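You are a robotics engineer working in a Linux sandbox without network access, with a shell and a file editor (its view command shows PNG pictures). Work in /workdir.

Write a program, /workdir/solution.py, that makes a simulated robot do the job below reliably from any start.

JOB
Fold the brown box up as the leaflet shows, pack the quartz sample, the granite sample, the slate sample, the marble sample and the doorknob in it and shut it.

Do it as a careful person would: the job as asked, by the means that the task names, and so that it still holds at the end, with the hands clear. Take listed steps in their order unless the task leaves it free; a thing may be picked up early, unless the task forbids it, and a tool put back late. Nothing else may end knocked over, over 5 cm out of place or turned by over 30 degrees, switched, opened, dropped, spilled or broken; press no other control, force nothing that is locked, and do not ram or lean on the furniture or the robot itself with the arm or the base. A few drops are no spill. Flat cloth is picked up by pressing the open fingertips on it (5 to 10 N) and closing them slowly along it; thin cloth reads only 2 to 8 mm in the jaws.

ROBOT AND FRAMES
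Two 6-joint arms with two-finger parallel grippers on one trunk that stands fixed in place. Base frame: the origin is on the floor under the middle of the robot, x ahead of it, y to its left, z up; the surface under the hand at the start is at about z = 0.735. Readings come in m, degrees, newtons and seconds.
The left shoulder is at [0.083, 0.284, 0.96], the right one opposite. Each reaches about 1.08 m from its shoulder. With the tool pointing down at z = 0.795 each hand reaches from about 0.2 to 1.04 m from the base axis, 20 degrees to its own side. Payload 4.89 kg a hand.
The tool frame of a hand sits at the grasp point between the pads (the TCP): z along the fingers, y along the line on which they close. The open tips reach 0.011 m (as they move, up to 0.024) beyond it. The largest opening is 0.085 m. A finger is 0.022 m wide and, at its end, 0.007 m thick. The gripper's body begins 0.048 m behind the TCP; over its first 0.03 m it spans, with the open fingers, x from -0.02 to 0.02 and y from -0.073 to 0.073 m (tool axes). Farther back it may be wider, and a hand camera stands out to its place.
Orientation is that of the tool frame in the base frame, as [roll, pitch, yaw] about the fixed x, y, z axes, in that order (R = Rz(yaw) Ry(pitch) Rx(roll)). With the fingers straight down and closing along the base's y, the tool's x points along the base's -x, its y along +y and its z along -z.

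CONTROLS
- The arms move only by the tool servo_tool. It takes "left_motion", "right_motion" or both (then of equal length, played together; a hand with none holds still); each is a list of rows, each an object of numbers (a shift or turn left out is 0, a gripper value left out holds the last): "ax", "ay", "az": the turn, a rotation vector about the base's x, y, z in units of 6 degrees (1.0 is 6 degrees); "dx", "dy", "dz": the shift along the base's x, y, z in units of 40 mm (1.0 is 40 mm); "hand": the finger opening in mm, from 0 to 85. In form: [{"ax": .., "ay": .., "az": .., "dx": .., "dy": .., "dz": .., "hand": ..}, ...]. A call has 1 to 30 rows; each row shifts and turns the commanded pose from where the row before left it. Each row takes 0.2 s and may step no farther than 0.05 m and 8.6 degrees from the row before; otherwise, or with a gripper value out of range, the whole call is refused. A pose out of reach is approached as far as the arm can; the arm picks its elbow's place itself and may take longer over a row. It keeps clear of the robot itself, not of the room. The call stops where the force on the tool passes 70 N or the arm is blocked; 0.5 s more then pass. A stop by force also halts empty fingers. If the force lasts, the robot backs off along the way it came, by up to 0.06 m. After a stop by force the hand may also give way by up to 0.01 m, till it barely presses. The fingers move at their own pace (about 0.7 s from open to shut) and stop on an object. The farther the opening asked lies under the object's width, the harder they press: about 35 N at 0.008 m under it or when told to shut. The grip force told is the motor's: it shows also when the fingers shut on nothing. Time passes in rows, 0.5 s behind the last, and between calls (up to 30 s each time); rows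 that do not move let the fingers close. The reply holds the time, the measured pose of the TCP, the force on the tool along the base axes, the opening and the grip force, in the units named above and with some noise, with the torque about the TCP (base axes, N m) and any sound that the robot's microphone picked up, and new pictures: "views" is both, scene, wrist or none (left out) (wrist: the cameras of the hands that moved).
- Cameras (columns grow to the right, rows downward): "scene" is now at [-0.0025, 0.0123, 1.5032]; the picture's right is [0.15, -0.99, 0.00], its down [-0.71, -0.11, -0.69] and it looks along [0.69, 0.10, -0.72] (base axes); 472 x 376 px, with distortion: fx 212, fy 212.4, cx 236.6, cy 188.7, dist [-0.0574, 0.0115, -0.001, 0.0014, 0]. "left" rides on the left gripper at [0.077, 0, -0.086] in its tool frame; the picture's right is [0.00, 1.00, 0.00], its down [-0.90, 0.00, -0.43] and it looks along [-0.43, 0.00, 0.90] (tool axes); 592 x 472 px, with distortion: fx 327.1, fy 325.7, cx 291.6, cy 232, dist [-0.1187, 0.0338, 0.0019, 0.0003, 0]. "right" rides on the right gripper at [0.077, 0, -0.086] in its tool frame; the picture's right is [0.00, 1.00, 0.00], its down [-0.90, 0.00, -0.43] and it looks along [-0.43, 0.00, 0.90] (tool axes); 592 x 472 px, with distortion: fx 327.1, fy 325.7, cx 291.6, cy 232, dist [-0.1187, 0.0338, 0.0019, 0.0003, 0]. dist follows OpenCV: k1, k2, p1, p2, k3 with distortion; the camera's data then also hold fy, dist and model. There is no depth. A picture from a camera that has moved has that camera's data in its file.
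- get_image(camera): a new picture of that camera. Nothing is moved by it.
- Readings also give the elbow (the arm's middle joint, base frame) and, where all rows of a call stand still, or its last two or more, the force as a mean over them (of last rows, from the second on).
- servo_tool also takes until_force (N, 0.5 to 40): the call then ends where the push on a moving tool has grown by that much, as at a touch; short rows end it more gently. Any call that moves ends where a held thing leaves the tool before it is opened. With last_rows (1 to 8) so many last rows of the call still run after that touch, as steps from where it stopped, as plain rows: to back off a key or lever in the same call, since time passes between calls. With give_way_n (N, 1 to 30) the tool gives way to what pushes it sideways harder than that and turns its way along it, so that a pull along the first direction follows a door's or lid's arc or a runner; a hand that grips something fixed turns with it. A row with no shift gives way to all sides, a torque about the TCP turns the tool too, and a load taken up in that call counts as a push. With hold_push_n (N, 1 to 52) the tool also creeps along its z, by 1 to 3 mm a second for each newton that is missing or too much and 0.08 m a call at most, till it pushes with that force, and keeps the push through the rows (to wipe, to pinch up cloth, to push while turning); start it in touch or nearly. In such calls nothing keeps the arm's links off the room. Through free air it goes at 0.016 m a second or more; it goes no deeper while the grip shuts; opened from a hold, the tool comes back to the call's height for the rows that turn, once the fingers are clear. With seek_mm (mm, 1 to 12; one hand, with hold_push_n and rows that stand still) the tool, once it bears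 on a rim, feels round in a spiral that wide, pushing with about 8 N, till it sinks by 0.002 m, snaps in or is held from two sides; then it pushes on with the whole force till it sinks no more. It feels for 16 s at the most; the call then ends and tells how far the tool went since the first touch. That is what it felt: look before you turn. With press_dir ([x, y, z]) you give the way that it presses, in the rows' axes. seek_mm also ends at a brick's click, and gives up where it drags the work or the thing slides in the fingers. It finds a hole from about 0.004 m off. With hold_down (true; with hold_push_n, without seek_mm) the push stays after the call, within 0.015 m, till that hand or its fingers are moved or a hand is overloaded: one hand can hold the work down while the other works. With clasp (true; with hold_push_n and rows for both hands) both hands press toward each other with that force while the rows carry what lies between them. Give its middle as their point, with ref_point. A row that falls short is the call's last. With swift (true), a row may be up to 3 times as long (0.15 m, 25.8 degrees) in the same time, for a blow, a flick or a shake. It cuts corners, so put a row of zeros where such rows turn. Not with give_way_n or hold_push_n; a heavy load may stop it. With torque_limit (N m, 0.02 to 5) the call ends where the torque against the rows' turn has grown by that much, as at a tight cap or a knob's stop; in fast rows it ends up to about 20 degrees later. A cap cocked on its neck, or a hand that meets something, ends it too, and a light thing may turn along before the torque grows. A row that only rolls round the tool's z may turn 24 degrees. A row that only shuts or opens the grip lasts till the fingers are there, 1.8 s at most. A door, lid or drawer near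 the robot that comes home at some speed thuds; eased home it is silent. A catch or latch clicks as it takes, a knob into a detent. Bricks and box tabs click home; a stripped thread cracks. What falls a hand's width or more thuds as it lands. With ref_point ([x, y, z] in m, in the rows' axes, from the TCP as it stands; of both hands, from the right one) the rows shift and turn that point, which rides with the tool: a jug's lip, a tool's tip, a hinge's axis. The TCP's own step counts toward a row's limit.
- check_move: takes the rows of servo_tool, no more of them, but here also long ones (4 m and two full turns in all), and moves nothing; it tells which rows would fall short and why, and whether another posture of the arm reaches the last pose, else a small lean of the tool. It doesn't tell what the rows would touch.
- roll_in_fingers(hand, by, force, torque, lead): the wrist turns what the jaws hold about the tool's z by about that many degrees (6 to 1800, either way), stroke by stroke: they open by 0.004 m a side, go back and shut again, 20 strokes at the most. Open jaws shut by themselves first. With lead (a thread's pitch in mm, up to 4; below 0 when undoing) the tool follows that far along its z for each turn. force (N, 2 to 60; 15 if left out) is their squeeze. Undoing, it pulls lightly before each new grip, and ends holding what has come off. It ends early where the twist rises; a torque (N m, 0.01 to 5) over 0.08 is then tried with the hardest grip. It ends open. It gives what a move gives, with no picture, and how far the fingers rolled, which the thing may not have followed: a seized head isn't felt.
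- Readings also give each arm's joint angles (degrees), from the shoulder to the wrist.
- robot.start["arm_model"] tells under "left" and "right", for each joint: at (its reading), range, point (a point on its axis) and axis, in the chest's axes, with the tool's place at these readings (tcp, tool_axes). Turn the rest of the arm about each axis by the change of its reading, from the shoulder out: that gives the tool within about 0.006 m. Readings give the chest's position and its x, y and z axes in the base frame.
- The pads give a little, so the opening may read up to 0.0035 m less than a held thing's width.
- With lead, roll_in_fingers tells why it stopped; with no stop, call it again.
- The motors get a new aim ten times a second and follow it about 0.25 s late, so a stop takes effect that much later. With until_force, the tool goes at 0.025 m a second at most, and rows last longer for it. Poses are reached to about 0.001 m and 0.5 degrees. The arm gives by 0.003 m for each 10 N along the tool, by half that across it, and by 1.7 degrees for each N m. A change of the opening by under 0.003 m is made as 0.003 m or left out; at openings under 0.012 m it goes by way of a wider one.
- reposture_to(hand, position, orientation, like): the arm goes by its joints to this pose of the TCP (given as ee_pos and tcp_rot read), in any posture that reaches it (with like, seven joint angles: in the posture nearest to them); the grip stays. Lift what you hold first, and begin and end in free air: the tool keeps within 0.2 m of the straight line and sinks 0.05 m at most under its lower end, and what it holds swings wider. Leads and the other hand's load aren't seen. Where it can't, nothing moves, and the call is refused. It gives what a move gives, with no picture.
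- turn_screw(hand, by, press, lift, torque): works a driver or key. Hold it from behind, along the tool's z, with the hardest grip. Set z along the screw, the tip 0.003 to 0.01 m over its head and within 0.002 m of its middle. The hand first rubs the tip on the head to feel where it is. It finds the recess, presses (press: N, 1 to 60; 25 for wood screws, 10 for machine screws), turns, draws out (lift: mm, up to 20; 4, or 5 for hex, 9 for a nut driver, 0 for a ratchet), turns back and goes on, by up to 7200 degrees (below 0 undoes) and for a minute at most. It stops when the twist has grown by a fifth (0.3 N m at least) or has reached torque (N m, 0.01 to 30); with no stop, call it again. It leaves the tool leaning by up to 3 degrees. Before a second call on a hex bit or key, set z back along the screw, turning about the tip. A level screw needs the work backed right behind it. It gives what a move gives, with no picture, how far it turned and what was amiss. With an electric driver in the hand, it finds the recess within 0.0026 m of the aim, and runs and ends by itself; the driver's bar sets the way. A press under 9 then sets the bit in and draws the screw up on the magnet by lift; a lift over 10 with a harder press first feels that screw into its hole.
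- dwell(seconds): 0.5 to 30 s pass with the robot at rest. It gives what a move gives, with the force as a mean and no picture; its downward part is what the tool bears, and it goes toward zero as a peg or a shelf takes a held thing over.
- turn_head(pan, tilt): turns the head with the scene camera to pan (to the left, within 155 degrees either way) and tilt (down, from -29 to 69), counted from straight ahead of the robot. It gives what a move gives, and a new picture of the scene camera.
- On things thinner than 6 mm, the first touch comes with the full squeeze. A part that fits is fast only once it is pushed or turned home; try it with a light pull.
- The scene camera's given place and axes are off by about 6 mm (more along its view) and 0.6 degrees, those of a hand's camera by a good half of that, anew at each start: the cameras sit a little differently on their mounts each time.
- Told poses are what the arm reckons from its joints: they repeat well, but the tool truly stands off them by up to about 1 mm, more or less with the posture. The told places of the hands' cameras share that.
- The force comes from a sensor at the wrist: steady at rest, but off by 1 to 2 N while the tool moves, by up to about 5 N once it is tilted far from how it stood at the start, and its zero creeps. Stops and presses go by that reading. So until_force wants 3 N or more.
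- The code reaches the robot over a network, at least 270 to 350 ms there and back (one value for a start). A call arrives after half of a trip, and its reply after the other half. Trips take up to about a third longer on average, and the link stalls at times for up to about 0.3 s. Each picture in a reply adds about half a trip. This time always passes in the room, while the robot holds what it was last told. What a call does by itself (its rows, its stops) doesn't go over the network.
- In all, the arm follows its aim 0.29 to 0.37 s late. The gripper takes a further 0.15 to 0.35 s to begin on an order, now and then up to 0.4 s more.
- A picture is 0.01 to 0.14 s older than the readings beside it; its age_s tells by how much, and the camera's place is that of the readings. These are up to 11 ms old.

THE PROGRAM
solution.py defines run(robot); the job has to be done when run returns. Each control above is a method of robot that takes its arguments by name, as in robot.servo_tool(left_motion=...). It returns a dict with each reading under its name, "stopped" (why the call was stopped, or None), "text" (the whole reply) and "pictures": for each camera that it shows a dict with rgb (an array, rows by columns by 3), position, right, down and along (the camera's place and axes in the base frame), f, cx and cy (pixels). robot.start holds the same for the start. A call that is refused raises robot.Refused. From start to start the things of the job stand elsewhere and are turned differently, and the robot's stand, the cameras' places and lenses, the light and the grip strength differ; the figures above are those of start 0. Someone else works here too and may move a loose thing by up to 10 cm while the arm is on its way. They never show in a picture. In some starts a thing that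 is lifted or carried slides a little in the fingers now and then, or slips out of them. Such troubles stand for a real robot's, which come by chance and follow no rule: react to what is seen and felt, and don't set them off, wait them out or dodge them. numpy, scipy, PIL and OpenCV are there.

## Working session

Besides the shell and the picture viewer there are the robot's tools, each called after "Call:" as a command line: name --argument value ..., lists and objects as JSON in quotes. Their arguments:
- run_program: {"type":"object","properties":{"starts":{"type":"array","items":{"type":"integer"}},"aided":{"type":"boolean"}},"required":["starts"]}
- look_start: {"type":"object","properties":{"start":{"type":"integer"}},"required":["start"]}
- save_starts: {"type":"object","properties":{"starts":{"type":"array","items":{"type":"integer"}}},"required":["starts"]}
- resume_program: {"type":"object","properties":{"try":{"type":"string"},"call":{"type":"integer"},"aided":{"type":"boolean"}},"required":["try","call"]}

Start 0 reads:
clock: 0.0
left_ee_pos: [0.6531, 0.3835, 1.0529]
left_tcp_rot: [-180.0, 0.0, -180.0]
left_ft_force: [0.0, 0.0, 0.0]
left_wrist_torque: [0.0, 0.0, 0.0]
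left_opening: 0.0851
left_gripper_force: 0.1
left_joint angles: [-9.5, 12.9, 0.0, 88.8, 101.6, 90.0, -9.5]
left_elbow: [0.1549, 0.4291, 1.3738]
right_ee_pos: [0.6019, -0.1737, 1.0533]
right_tcp_rot: [-180.0, 0.0, 179.9]
right_ft_force: [0.0, 0.0, 0.0]
right_wrist_torque: [0.0, 0.0, 0.0]
right_opening: 0.0851
right_gripper_force: 0.0
right_joint angles: [11.4, 13.1, 0.0, 88.5, 101.6, 90.0, 11.5]
right_elbow: [0.1531, -0.394, 1.3739]
chest position: [-0.0, -0.0001, 0.9601]
chest axes: [[1.0, -0.0002, 0.0], [0.0002, 1.0, 0.0], [0.0, 0.0, 1.0]]
head pan, tilt: [8.4, 46.1]
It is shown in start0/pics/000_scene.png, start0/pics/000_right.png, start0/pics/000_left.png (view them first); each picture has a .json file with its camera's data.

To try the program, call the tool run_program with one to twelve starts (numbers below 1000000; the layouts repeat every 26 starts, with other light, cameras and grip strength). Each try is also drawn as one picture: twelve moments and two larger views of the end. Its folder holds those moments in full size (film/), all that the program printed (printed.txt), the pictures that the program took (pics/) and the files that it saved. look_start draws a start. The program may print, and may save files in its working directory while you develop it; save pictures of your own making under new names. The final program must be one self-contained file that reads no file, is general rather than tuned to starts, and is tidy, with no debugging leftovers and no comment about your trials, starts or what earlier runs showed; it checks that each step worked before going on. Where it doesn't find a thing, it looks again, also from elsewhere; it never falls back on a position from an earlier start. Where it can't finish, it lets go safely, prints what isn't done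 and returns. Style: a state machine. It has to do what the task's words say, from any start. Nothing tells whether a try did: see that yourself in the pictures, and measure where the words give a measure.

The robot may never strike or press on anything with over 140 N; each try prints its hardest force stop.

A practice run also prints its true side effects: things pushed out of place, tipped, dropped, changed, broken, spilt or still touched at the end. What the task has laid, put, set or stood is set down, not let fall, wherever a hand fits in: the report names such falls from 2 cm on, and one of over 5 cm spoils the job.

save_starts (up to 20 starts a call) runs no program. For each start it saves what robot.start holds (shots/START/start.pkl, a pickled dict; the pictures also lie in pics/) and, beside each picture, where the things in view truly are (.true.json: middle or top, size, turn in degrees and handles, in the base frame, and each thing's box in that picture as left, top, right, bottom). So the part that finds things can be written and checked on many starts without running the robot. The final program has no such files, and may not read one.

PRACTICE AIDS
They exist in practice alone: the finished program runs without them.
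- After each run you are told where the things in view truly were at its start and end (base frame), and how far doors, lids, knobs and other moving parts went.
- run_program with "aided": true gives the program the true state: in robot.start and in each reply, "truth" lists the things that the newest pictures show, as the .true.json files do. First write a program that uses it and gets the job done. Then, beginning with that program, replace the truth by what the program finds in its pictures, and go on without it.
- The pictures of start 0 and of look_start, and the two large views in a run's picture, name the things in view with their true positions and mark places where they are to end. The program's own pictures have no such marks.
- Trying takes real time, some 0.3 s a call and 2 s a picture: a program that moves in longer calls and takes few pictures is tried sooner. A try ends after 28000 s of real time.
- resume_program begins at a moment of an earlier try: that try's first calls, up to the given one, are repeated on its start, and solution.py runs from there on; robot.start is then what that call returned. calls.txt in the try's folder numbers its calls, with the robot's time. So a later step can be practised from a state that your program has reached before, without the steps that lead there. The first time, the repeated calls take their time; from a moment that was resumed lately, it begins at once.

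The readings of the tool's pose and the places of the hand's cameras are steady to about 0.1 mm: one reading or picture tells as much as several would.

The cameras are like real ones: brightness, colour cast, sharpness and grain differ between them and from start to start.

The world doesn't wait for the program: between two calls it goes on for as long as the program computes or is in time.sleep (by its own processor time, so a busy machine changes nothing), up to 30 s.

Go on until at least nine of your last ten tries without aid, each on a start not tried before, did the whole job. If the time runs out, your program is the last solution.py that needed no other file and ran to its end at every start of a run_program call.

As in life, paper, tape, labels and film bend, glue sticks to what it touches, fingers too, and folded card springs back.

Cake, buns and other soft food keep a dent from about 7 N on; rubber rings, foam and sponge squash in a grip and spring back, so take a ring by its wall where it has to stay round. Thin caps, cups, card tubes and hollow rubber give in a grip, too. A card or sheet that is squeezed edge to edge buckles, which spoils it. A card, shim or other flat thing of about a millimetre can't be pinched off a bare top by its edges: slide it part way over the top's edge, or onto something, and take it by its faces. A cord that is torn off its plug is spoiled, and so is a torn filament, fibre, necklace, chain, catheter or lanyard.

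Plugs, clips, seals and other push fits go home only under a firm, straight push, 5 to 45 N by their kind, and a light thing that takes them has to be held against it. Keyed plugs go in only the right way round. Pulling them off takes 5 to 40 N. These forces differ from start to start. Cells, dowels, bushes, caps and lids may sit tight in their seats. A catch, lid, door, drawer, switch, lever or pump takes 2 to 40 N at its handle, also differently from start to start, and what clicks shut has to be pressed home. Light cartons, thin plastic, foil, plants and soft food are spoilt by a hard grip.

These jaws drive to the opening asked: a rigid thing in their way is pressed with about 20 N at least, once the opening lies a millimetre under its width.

```bash
cd /workdir; ls -laR . | head -50; cat start0/pics/*.json; nproc; free -g; python3 --version
```

```text
.:
total 16
drwxr-xr-x  4 agent agent 4096 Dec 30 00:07 .
drwxr-xr-x 22 root  root  4096 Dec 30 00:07 ..
drwxr-xr-x  2 agent agent 4096 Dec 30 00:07 pics
drwxr-xr-x  3 agent agent 4096 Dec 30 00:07 start0

./pics:
total 8
drwxr-xr-x 2 agent agent 4096 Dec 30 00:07 .
drwxr-xr-x 4 agent agent 4096 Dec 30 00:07 ..

./start0:
total 12
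drwxr-xr-x 3 agent agent 4096 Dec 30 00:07 .
drwxr-xr-x 4 agent agent 4096 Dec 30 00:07 ..
drwxr-xr-x 2 agent agent 4096 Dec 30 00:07 pics

./start0/pics:
total 980
drwxr-xr-x 2 agent agent   4096 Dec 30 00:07 .
drwxr-xr-x 3 agent agent   4096 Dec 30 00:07 ..
-rw-r--r-- 1 agent agent    274 Jan  1  1970 000_left.json
-rw-r--r-- 1 agent agent 341582 Jan  1  1970 000_left.png
-rw-r--r-- 1 agent agent    275 Jan  1  1970 000_right.json
-rw-r--r-- 1 agent agent 347608 Jan  1  1970 000_right.png
-rw-r--r-- 1 agent agent    276 Jan  1  1970 000_scene.json
-rw-r--r-- 1 agent agent 288646 Jan  1  1970 000_scene.png
{"position": [0.5769, 0.3837, 1.1388], "right": [0.0001, 1.0, -0.0005], "down": [0.9025, 0.0001, 0.4308], "along": [0.4308, -0.0005, -0.9025], "f": 327.1, "cx": 291.6, "cy": 232.0, "fy": 325.7, "dist": [-0.1187, 0.0338, 0.0019, 0.0003, 0], "model": "radial", "age_s": 0.025}{"position": [0.5244, -0.1745, 1.1391], "right": [0.0009, 1.0, -0.0004], "down": [0.9023, -0.0007, 0.4311], "along": [0.4311, -0.0007, -0.9023], "f": 327.1, "cx": 291.6, "cy": 232.0, "fy": 325.7, "dist": [-0.1187, 0.0338, 0.0019, 0.0003, 0], "model": "radial", "age_s": 0.04}{"position": [-0.0025, 0.0123, 1.5032], "right": [0.1463, -0.9892, 0.0], "down": [-0.7133, -0.1055, -0.6929], "along": [0.6854, 0.1014, -0.721], "f": 212.0, "cx": 236.6, "cy": 188.7, "fy": 212.4, "dist": [-0.0574, 0.0115, -0.001, 0.0014, 0], "model": "radial", "age_s": 0.023}2
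               total        used        free      shared  buff/cache   available
Mem:               3           0           3           0           0           3
Swap:              0           0           0
Python 3.13.15
```

View /workdir/start0/pics/000_scene.png

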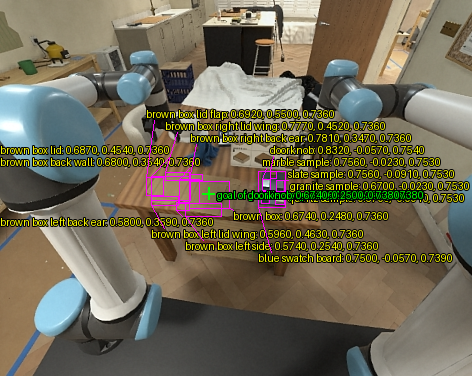

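View /workdir/start0/pics/000_right.png

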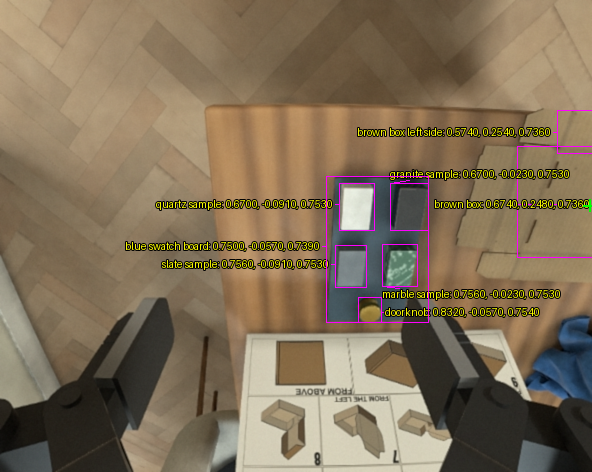

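View /workdir/start0/pics/000_left.png

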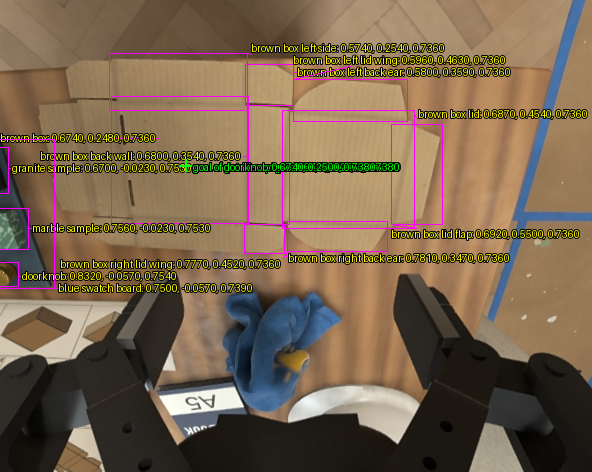

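Call:
save_starts --starts '[0,1,2,3,4,5,6,7,8,9,10,11,12]'

```text
shots/0: start.pkl, pics/000_scene.true.json, pics/000_right.true.json, pics/000_left.true.json
shots/1: start.pkl, pics/000_scene.true.json, pics/000_right.true.json, pics/000_left.true.json
shots/2: start.pkl, pics/000_scene.true.json, pics/000_right.true.json, pics/000_left.true.json
shots/3: start.pkl, pics/000_scene.true.json, pics/000_right.true.json, pics/000_left.true.json
shots/4: start.pkl, pics/000_scene.true.json, pics/000_right.true.json, pics/000_left.true.json
shots/5: start.pkl, pics/000_scene.true.json, pics/000_right.true.json, pics/000_left.true.json
shots/6: start.pkl, pics/000_scene.true.json, pics/000_right.true.json, pics/000_left.true.json
shots/7: start.pkl, pics/000_scene.true.json, pics/000_right.true.json, pics/000_left.true.json
shots/8: start.pkl, pics/000_scene.true.json, pics/000_right.true.json, pics/000_left.true.json
shots/9: start.pkl, pics/000_scene.true.json, pics/000_right.true.json, pics/000_left.true.json
shots/10: start.pkl, pics/000_scene.true.json, pics/000_right.true.json, pics/000_left.true.json
shots/11: start.pkl, pics/000_scene.true.json, pics/000_right.true.json, pics/000_left.true.json
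shots/12: start.pkl, pics/000_scene.true.json, pics/000_right.true.json, pics/000_left.true.json
```

Call:
look_start --start 1

```text
clock: 0.0
left_ee_pos: [0.5209, 0.2068, 1.0461]
left_tcp_rot: [-180.0, -0.1, 179.9]
left_ft_force: [0.0, 0.0, 0.0]
left_wrist_torque: [0.0, 0.0, 0.0]
left_opening: 0.0852
left_gripper_force: 0.0
left_joint angles: [9.5, 1.4, 0.0, 102.9, 104.2, 90.0, 9.4]
left_elbow: [0.069, 0.411, 1.3849]
right_ee_pos: [0.6137, -0.2631, 1.0639]
right_tcp_rot: [-180.0, 0.1, 180.0]
right_ft_force: [0.0, 0.0, 0.0]
right_wrist_torque: [0.0, 0.0, 0.0]
right_opening: 0.0852
right_gripper_force: 0.1
right_joint angles: [2.4, 10.1, 0.0, 90.6, 100.7, 90.0, 2.4]
right_elbow: [0.1342, -0.41, 1.378]
chest position: [-0.0001, -0.0, 0.9601]
chest axes: [[1.0, -0.0002, 0.0], [0.0002, 1.0, 0.0], [0.0, 0.0, 1.0]]
head pan, tilt: [5.8, 46.2]
pictures: runs/002_start1/pics/000_scene.png, runs/002_start1/pics/000_right.png, runs/002_start1/pics/000_left.png
```

```bash
cd /workdir; ls shots/0 shots/0/pics; python3 -c "
import json
for c in ['scene','right','left']:
    d=json.load(open(f'shots/0/pics/000_{c}.true.json'))
    print(c, type(d))
    if isinstance(d,dict):
        for k,v in d.items(): print('  ',k,v)
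    else:
        for v in d: print('  ',v)
"
python3 -c "
import pickle
d=pickle.load(open('shots/0/start.pkl','rb'))
for k,v in d.items():
    if k=='pictures':
        for c,p in v.items(): print(c,{a:(b if a!='rgb' else b.shape) for a,b in p.items()})
    else: print(k,repr(v))
"
```

```text
shots/0:
pics
start.pkl

shots/0/pics:
000_left.json
000_left.png
000_left.true.json
000_right.json
000_right.png
000_right.true.json
000_scene.json
000_scene.png
000_scene.true.json
scene <class 'dict'>
   time_s 0.0
   things [{'name': 'brown box', 'centre': [0.674, 0.248, 0.736], 'size': [0.153, 0.163, 0.003], 'yaw': -3.0, 'tilt': 0, 'foot_top_z': [0.735, 0.738], 'box': [189, 181, 229, 208]}, {'name': 'quartz sample', 'centre': [0.67, -0.091, 0.753], 'size': [0.036, 0.056, 0.02], 'yaw': -90.0, 'tilt': 0, 'foot_top_z': [0.743, 0.763], 'box': [275, 192, 284, 204]}, {'name': 'brown box inside', 'top': [0.674, 0.25, 0.738], 'size': [0.126, 0.126], 'yaw': -3.0}, {'name': 'granite sample', 'centre': [0.67, -0.023, 0.753], 'size': [0.036, 0.056, 0.02], 'yaw': -90.0, 'tilt': 0, 'foot_top_z': [0.743, 0.763], 'box': [261, 191, 269, 203]}, {'name': 'slate sample', 'centre': [0.756, -0.091, 0.753], 'size': [0.036, 0.056, 0.02], 'yaw': -90.0, 'tilt': 0, 'foot_top_z': [0.743, 0.763], 'box': [276, 180, 284, 191]}, {'name': 'marble sample', 'centre': [0.756, -0.023, 0.753], 'size': [0.036, 0.056, 0.02], 'yaw': -90.0, 'tilt': 0, 'foot_top_z': [0.743, 0.763], 'box': [262, 179, 270, 190]}, {'name': 'doorknob', 'centre': [0.832, -0.057, 0.754], 'size': [0.032, 0.032, 0.022], 'yaw': -90.0, 'tilt': 0, 'foot_top_z': [0.743, 0.765], 'box': [270, 171, 276, 178]}, {'name': 'brown box back wall', 'centre': [0.68, 0.354, 0.736], 'moves': 'turns', 'axis': [1.0, -0.06, 0.0], 'pivot': [0.679, 0.33, 0.736],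 'now': -0.0, 'shut_open': [90.0, 0.0], 'box': [179, 179, 199, 203]}, {'name': 'brown box left back ear', 'centre': [0.58, 0.359, 0.736], 'handles': [[0.591, 0.379, 0.736]], 'moves': 'turns', 'axis': [1.0, -0.06, 0.0], 'pivot': [0.578, 0.333, 0.736], 'now': 0.0, 'shut_open': [90.0, 0.0], 'box': [176, 202, 189, 210]}, {'name': 'brown box lid', 'centre': [0.687, 0.454, 0.736], 'moves': 'turns', 'axis': [1.0, -0.06, 0.0], 'pivot': [0.682, 0.378, 0.736], 'now': 0.0, 'shut_open': [90.0, 0.0], 'box': [151, 176, 190, 200]}, {'name': 'brown box left lid wing', 'centre': [0.596, 0.463, 0.736], 'handles': [[0.584, 0.475, 0.736]], 'moves': 'turns', 'axis': [0.06, 1.0, 0.0], 'pivot': [0.615, 0.459, 0.736], 'now': 0.0, 'shut_open': [90.0, 0.0], 'box': [151, 196, 178, 205]}, {'name': 'brown box right back ear', 'centre': [0.781, 0.347, 0.736], 'handles': [[0.778, 0.368, 0.736]], 'moves': 'turns', 'axis': [1.0, -0.06, 0.0], 'pivot': [0.78, 0.32, 0.736], 'now': 0.0, 'shut_open': [90.0, 0.0], 'box': [190, 174, 202, 180]}, {'name': 'brown box right lid wing', 'centre': [0.777, 0.452, 0.736], 'handles': [[0.791, 0.462, 0.736]], 'moves': 'turns', 'axis': [-0.06, -1.0, 0.0], 'pivot': [0.758, 0.45, 0.736], 'now': 0.0, 'shut_open': [90.0, 0.0], 'box': [165, 172, 189, 180]}, {'name': 'brown box left side', 'centre': [0.574, 0.254, 0.736], 'moves': 'turns', 'axis': [0.06, 1.0, 0.0], 'pivot': [0.598, 0.253, 0.736], 'now': -0.0, 'shut_open': [90.0, 0.0], 'box': [185, 203, 221, 216]}, {'name': 'brown box lid flap', 'centre': [0.692, 0.55, 0.736], 'handles': [[0.693, 0.562, 0.736]], 'moves': 'turns', 'axis': [1.0, -0.06, 0.0], 'pivot': [0.691, 0.53, 0.736], 'now': 0.0, 'shut_open': [90.0, 0.0], 'box': [146, 177, 163, 195]}, {'name': 'blue swatch board', 'centre': [0.75, -0.057, 0.739], 'size': [0.12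, 0.23, 0.008], 'yaw': -90.0, 'tilt': 0, 'foot_top_z': [0.735, 0.743], 'box': [258, 171, 285, 207]}]
right <class 'dict'>
   time_s 0.0
   things [{'name': 'brown box', 'centre': [0.674, 0.248, 0.736], 'size': [0.153, 0.163, 0.003], 'yaw': -3.0, 'tilt': 0, 'foot_top_z': [0.735, 0.738], 'box': [517, 146, 600, 257]}, {'name': 'quartz sample', 'centre': [0.67, -0.091, 0.753], 'size': [0.036, 0.056, 0.02], 'yaw': -90.0, 'tilt': 0, 'foot_top_z': [0.743, 0.763], 'box': [339, 183, 374, 230]}, {'name': 'brown box inside', 'top': [0.674, 0.25, 0.738], 'size': [0.126, 0.126], 'yaw': -3.0}, {'name': 'granite sample', 'centre': [0.67, -0.023, 0.753], 'size': [0.036, 0.056, 0.02], 'yaw': -90.0, 'tilt': 0, 'foot_top_z': [0.743, 0.763], 'box': [390, 183, 428, 230]}, {'name': 'slate sample', 'centre': [0.756, -0.091, 0.753], 'size': [0.036, 0.056, 0.02], 'yaw': -90.0, 'tilt': 0, 'foot_top_z': [0.743, 0.763], 'box': [335, 245, 366, 287]}, {'name': 'marble sample', 'centre': [0.756, -0.023, 0.753], 'size': [0.036, 0.056, 0.02], 'yaw': -90.0, 'tilt': 0, 'foot_top_z': [0.743, 0.763], 'box': [382, 244, 417, 286]}, {'name': 'doorknob', 'centre': [0.832, -0.057, 0.754], 'size': [0.032, 0.032, 0.022], 'yaw': -90.0, 'tilt': 0, 'foot_top_z': [0.743, 0.765], 'box': [358, 297, 381, 322]}, {'name': 'brown box back wall', 'centre': [0.68, 0.354, 0.736], 'moves': 'turns', 'axis': [1.0, -0.06, 0.0], 'pivot': [0.679, 0.33, 0.736], 'now': -0.0, 'shut_open': [90.0, 0.0]}, {'name': 'brown box left back ear', 'centre': [0.58, 0.359, 0.736], 'handles': [[0.591, 0.379, 0.736]], 'moves': 'turns', 'axis': [1.0, -0.06, 0.0], 'pivot': [0.578, 0.333, 0.736], 'now': 0.0, 'shut_open': [90.0, 0.0]}, {'name': 'brown box lid', 'centre': [0.687, 0.454, 0.736], 'moves': 'turns', 'axis': [1.0, -0.06, 0.0], 'pivot': [0.682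, 0.378, 0.736], 'now': 0.0, 'shut_open': [90.0, 0.0]}, {'name': 'brown box left lid wing', 'centre': [0.596, 0.463, 0.736], 'handles': [[0.584, 0.475, 0.736]], 'moves': 'turns', 'axis': [0.06, 1.0, 0.0], 'pivot': [0.615, 0.459, 0.736], 'now': 0.0, 'shut_open': [90.0, 0.0]}, {'name': 'brown box right back ear', 'centre': [0.781, 0.347, 0.736], 'handles': [[0.778, 0.368, 0.736]], 'moves': 'turns', 'axis': [1.0, -0.06, 0.0], 'pivot': [0.78, 0.32, 0.736], 'now': 0.0, 'shut_open': [90.0, 0.0]}, {'name': 'brown box right lid wing', 'centre': [0.777, 0.452, 0.736], 'handles': [[0.791, 0.462, 0.736]], 'moves': 'turns', 'axis': [-0.06, -1.0, 0.0], 'pivot': [0.758, 0.45, 0.736], 'now': 0.0, 'shut_open': [90.0, 0.0]}, {'name': 'brown box left side', 'centre': [0.574, 0.254, 0.736], 'moves': 'turns', 'axis': [0.06, 1.0, 0.0], 'pivot': [0.598, 0.253, 0.736], 'now': -0.0, 'shut_open': [90.0, 0.0], 'box': [557, 110, 598, 153]}, {'name': 'brown box lid flap', 'centre': [0.692, 0.55, 0.736], 'handles': [[0.693, 0.562, 0.736]], 'moves': 'turns', 'axis': [1.0, -0.06, 0.0], 'pivot': [0.691, 0.53, 0.736], 'now': 0.0, 'shut_open': [90.0, 0.0]}, {'name': 'blue swatch board', 'centre': [0.75, -0.057, 0.739], 'size': [0.12, 0.23, 0.008], 'yaw': -90.0, 'tilt': 0, 'foot_top_z': [0.735, 0.743], 'box': [326, 176, 428, 322]}]
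left <class 'dict'>
   time_s 0.0
   things [{'name': 'brown box', 'centre': [0.674, 0.248, 0.736], 'size': [0.153, 0.163, 0.003], 'yaw': -3.0, 'tilt': 0, 'foot_top_z': [0.735, 0.738], 'box': [111, 96, 248, 223]}, {'name': 'quartz sample', 'centre': [0.67, -0.091, 0.753], 'size': [0.036, 0.056, 0.02], 'yaw': -90.0, 'tilt': 0, 'foot_top_z': [0.743, 0.763]}, {'name': 'brown box inside', 'top': [0.674, 0.25, 0.738], 'size': [0.126, 0.126], 'yaw': -3.0}, {'name': 'granite sample', 'centre': [0.67, -0.023, 0.753], 'size': [0.036, 0.056, 0.02], 'yaw': -90.0, 'tilt': 0, 'foot_top_z': [0.743, 0.763], 'box': [-15, 147, 8, 193]}, {'name': 'slate sample', 'centre': [0.756, -0.091, 0.753], 'size': [0.036, 0.056, 0.02], 'yaw': -90.0, 'tilt': 0, 'foot_top_z': [0.743, 0.763]}, {'name': 'marble sample', 'centre': [0.756, -0.023, 0.753], 'size': [0.036, 0.056, 0.02], 'yaw': -90.0, 'tilt': 0, 'foot_top_z': [0.743, 0.763], 'box': [-16, 208, 28, 249]}, {'name': 'doorknob', 'centre': [0.832, -0.057, 0.754], 'size': [0.032, 0.032, 0.022], 'yaw': -90.0, 'tilt': 0, 'foot_top_z': [0.743, 0.765], 'box': [-12, 262, 18, 286]}, {'name': 'brown box back wall', 'centre': [0.68, 0.354, 0.736], 'moves': 'turns', 'axis': [1.0, -0.06, 0.0], 'pivot': [0.679, 0.33, 0.736], 'now': -0.0, 'shut_open': [90.0, 0.0], 'box': [247, 105, 289, 224]}, {'name': 'brown box left back ear', 'centre': [0.58, 0.359, 0.736], 'handles': [[0.591, 0.379, 0.736]], 'moves': 'turns', 'axis': [1.0, -0.06, 0.0], 'pivot': [0.578, 0.333, 0.736], 'now': 0.0, 'shut_open': [90.0, 0.0], 'box': [245, 64, 293, 105]}, {'name': 'brown box lid', 'centre': [0.687, 0.454, 0.736], 'moves': 'turns', 'axis': [1.0, -0.06, 0.0], 'pivot': [0.682, 0.378, 0.736], 'now': 0.0, 'shut_open': [90.0, 0.0], 'box': [282, 110, 414, 228]}, {'name': 'brown box left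 lid wing', 'centre': [0.596, 0.463, 0.736], 'handles': [[0.584, 0.475, 0.736]], 'moves': 'turns', 'axis': [0.06, 1.0, 0.0], 'pivot': [0.615, 0.459, 0.736], 'now': 0.0, 'shut_open': [90.0, 0.0], 'box': [293, 79, 407, 121]}, {'name': 'brown box right back ear', 'centre': [0.781, 0.347, 0.736], 'handles': [[0.778, 0.368, 0.736]], 'moves': 'turns', 'axis': [1.0, -0.06, 0.0], 'pivot': [0.78, 0.32, 0.736], 'now': 0.0, 'shut_open': [90.0, 0.0], 'box': [244, 224, 284, 253]}, {'name': 'brown box right lid wing', 'centre': [0.777, 0.452, 0.736], 'handles': [[0.791, 0.462, 0.736]], 'moves': 'turns', 'axis': [-0.06, -1.0, 0.0], 'pivot': [0.758, 0.45, 0.736], 'now': 0.0, 'shut_open': [90.0, 0.0], 'box': [287, 221, 387, 251]}, {'name': 'brown box left side', 'centre': [0.574, 0.254, 0.736], 'moves': 'turns', 'axis': [0.06, 1.0, 0.0], 'pivot': [0.598, 0.253, 0.736], 'now': -0.0, 'shut_open': [90.0, 0.0], 'box': [109, 53, 247, 110]}, {'name': 'brown box lid flap', 'centre': [0.692, 0.55, 0.736], 'handles': [[0.693, 0.562, 0.736]], 'moves': 'turns', 'axis': [1.0, -0.06, 0.0], 'pivot': [0.691, 0.53, 0.736], 'now': 0.0, 'shut_open': [90.0, 0.0], 'box': [391, 124, 442, 224]}, {'name': 'blue swatch board', 'centre': [0.75, -0.057, 0.739], 'size': [0.12, 0.23, 0.008], 'yaw': -90.0, 'tilt': 0, 'foot_top_z': [0.735, 0.743], 'box': [-15, 139, 54, 288]}]
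stopped None
text 'clock: 0.0\nleft_ee_pos: [0.6531, 0.3835, 1.0529]\nleft_tcp_rot: [-180.0, 0.0, -180.0]\nleft_ft_force: [0.0, 0.0, 0.0]\nleft_wrist_torque: [0.0, 0.0, 0.0]\nleft_opening: 0.0851\nleft_gripper_force: 0.1\nleft_joint angles: [-9.5, 12.9, 0.0, 88.8, 101.6, 90.0, -9.5]\nleft_elbow: [0.1549, 0.4291, 1.3738]\nright_ee_pos: [0.6019, -0.1737, 1.0533]\nright_tcp_rot: [-180.0, 0.0, 179.9]\nright_ft_force: [0.0, 0.0, 0.0]\nright_wrist_torque: [0.0, 0.0, 0.0]\nright_opening: 0.0851\nright_gripper_force: 0.0\nright_joint angles: [11.4, 13.1, 0.0, 88.5, 101.6, 90.0, 11.5]\nright_elbow: [0.1531, -0.394, 1.3739]\nchest position: [-0.0, -0.0001, 0.9601]\nchest axes: [[1.0, -0.0002, 0.0], [0.0002, 1.0, 0.0], [0.0, 0.0, 1.0]]\nhead pan, tilt: [8.4, 46.1]'
clock 0.0
left_ee_pos [0.6531, 0.3835, 1.0529]
left_tcp_rot [-180.0, 0.0, -180.0]
left_ft_force [0.0, 0.0, 0.0]
left_wrist_torque [0.0, 0.0, 0.0]
left_opening 0.0851
left_gripper_force 0.1
left_joint angles [-9.5, 12.9, 0.0, 88.8, 101.6, 90.0, -9.5]
left_elbow [0.1549, 0.4291, 1.3738]
right_ee_pos [0.6019, -0.1737, 1.0533]
right_tcp_rot [-180.0, 0.0, 179.9]
right_ft_force [0.0, 0.0, 0.0]
right_wrist_torque [0.0, 0.0, 0.0]
right_opening 0.0851
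right_gripper_force 0.0
right_joint angles [11.4, 13.1, 0.0, 88.5, 101.6, 90.0, 11.5]
right_elbow [0.1531, -0.394, 1.3739]
chest position [-0.0, -0.0001, 0.9601]
chest axes [[1.0, -0.0002, 0.0], [0.0002, 1.0, 0.0], [0.0, 0.0, 1.0]]
head pan, tilt [8.4, 46.1]
scene {'position': array([-0.0025,  0.0123,  1.5032]), 'right': array([ 0.1463, -0.9892,  0.    ]), 'down': array([-0.7133, -0.1055, -0.6929]), 'along': array([ 0.6854,  0.1014, -0.721 ]), 'f': 212.0, 'cx': 236.6, 'cy': 188.7, 'fy': 212.4, 'dist': array([-0.0574,  0.0115, -0.001 ,  0.0014,  0.    ]), 'model': 'radial', 'age_s': 0.023, 'rgb': (376, 472, 3)}
right {'position': array([ 0.5244, -0.1745,  1.1391]), 'right': array([ 9.e-04,  1.e+00, -4.e-04]), 'down': array([ 9.023e-01, -7.000e-04,  4.311e-01]), 'along': array([ 4.311e-01, -7.000e-04, -9.023e-01]), 'f': 327.1, 'cx': 291.6, 'cy': 232.0, 'fy': 325.7, 'dist': array([-0.1187,  0.0338,  0.0019,  0.0003,  0.    ]), 'model': 'radial', 'age_s': 0.04, 'rgb': (472, 592, 3)}
left {'position': array([0.5769, 0.3837, 1.1388]), 'right': array([ 1.e-04,  1.e+00, -5.e-04]), 'down': array([9.025e-01, 1.000e-04, 4.308e-01]), 'along': array([ 4.308e-01, -5.000e-04, -9.025e-01]), 'f': 327.1, 'cx': 291.6, 'cy': 232.0, 'fy': 325.7, 'dist': array([-0.1187,  0.0338,  0.0019,  0.0003,  0.    ]), 'model': 'radial', 'age_s': 0.025, 'rgb': (472, 592, 3)}
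arm_model {'left': {'at': [-9.54, 12.91, 0.0, 88.76, 101.64, 90.01, -9.55], 'range': [[-170.0, 170.0], [-95.0, 112.0], [0.0, 0.0], [2.0, 164.0], [-66.0, 273.0], [-170.0, 170.0], [-175.0, 175.0]], 'point': [[0.06, 0.42, 0.0], [0.0829, 0.2839, 0.0], [0.0829, 0.2839, 0.0], [0.1548, 0.4288, 0.4142], [0.5334, 0.4924, 0.3349], [0.5545, 0.3672, 0.3349], [0.653, 0.3838, 0.2349]], 'axis': [[0.0, 0.0, -1.0], [-0.1657, 0.9862, 0.0], [0.0, 0.0, 0.0], [-0.1657, 0.9862, 0.0], [0.1657, -0.9862, 0.0], [0.9862, 0.1657, -0.0006], [0.0006, -0.0001, 1.0]], 'slides': [False, False, False, False, False, False, False], 'tcp': [0.6529, 0.3838, 0.0928], 'tool_axes': [[-1.0, 0.0002, 0.0006], [0.0002, 1.0, 0.0001], [-0.0006, 0.0001, -1.0]]}, 'right': {'at': [11.43, 13.07, 0.0, 88.53, 101.59, 89.95, 11.48], 'range': [[-170.0, 170.0], [-95.0, 112.0], [0.0, 0.0], [2.0, 164.0], [-66.0, 273.0], [-170.0, 170.0], [-175.0, 175.0]], 'point': [[0.06, -0.42, 0.0], [0.0327, -0.2847, 0.0], [0.0327, -0.2847, 0.0], [0.1528, -0.3941, 0.414], [0.5292, -0.318, 0.3351], [0.504, -0.1935, 0.3351], [0.602, -0.1736, 0.2351]], 'axis': [[0.0, 0.0, 1.0], [-0.1982, 0.9802, 0.0], [0.0, 0.0, 0.0], [-0.1982, 0.9802, 0.0], [0.1982, -0.9802, 0.0], [-0.9802, -0.1982, 0.0003], [-0.0004, 0.0007, -1.0]], 'slides': [False, False, False, False, False, False, False], 'tcp': [0.6019, -0.1735, 0.0931], 'tool_axes': [[-1.0, 0.0008, 0.0004], [0.0008, 1.0, 0.0007], [-0.0004, 0.0007, -1.0]]}}
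```

Call:
save_starts --starts '[13,14,15,16,17,18,19,20,21,22,23,24,25]'

```text
shots/13: start.pkl, pics/000_scene.true.json, pics/000_right.true.json, pics/000_left.true.json
shots/14: start.pkl, pics/000_scene.true.json, pics/000_right.true.json, pics/000_left.true.json
shots/15: start.pkl, pics/000_scene.true.json, pics/000_right.true.json, pics/000_left.true.json
shots/16: start.pkl, pics/000_scene.true.json, pics/000_right.true.json, pics/000_left.true.json
shots/17: start.pkl, pics/000_scene.true.json, pics/000_right.true.json, pics/000_left.true.json
shots/18: start.pkl, pics/000_scene.true.json, pics/000_right.true.json, pics/000_left.true.json
shots/19: start.pkl, pics/000_scene.true.json, pics/000_right.true.json, pics/000_left.true.json
shots/20: start.pkl, pics/000_scene.true.json, pics/000_right.true.json, pics/000_left.true.json
shots/21: start.pkl, pics/000_scene.true.json, pics/000_right.true.json, pics/000_left.true.json
shots/22: start.pkl, pics/000_scene.true.json, pics/000_right.true.json, pics/000_left.true.json
shots/23: start.pkl, pics/000_scene.true.json, pics/000_right.true.json, pics/000_left.true.json
shots/24: start.pkl, pics/000_scene.true.json, pics/000_right.true.json, pics/000_left.true.json
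shots/25: start.pkl, pics/000_scene.true.json, pics/000_right.true.json, pics/000_left.true.json
```

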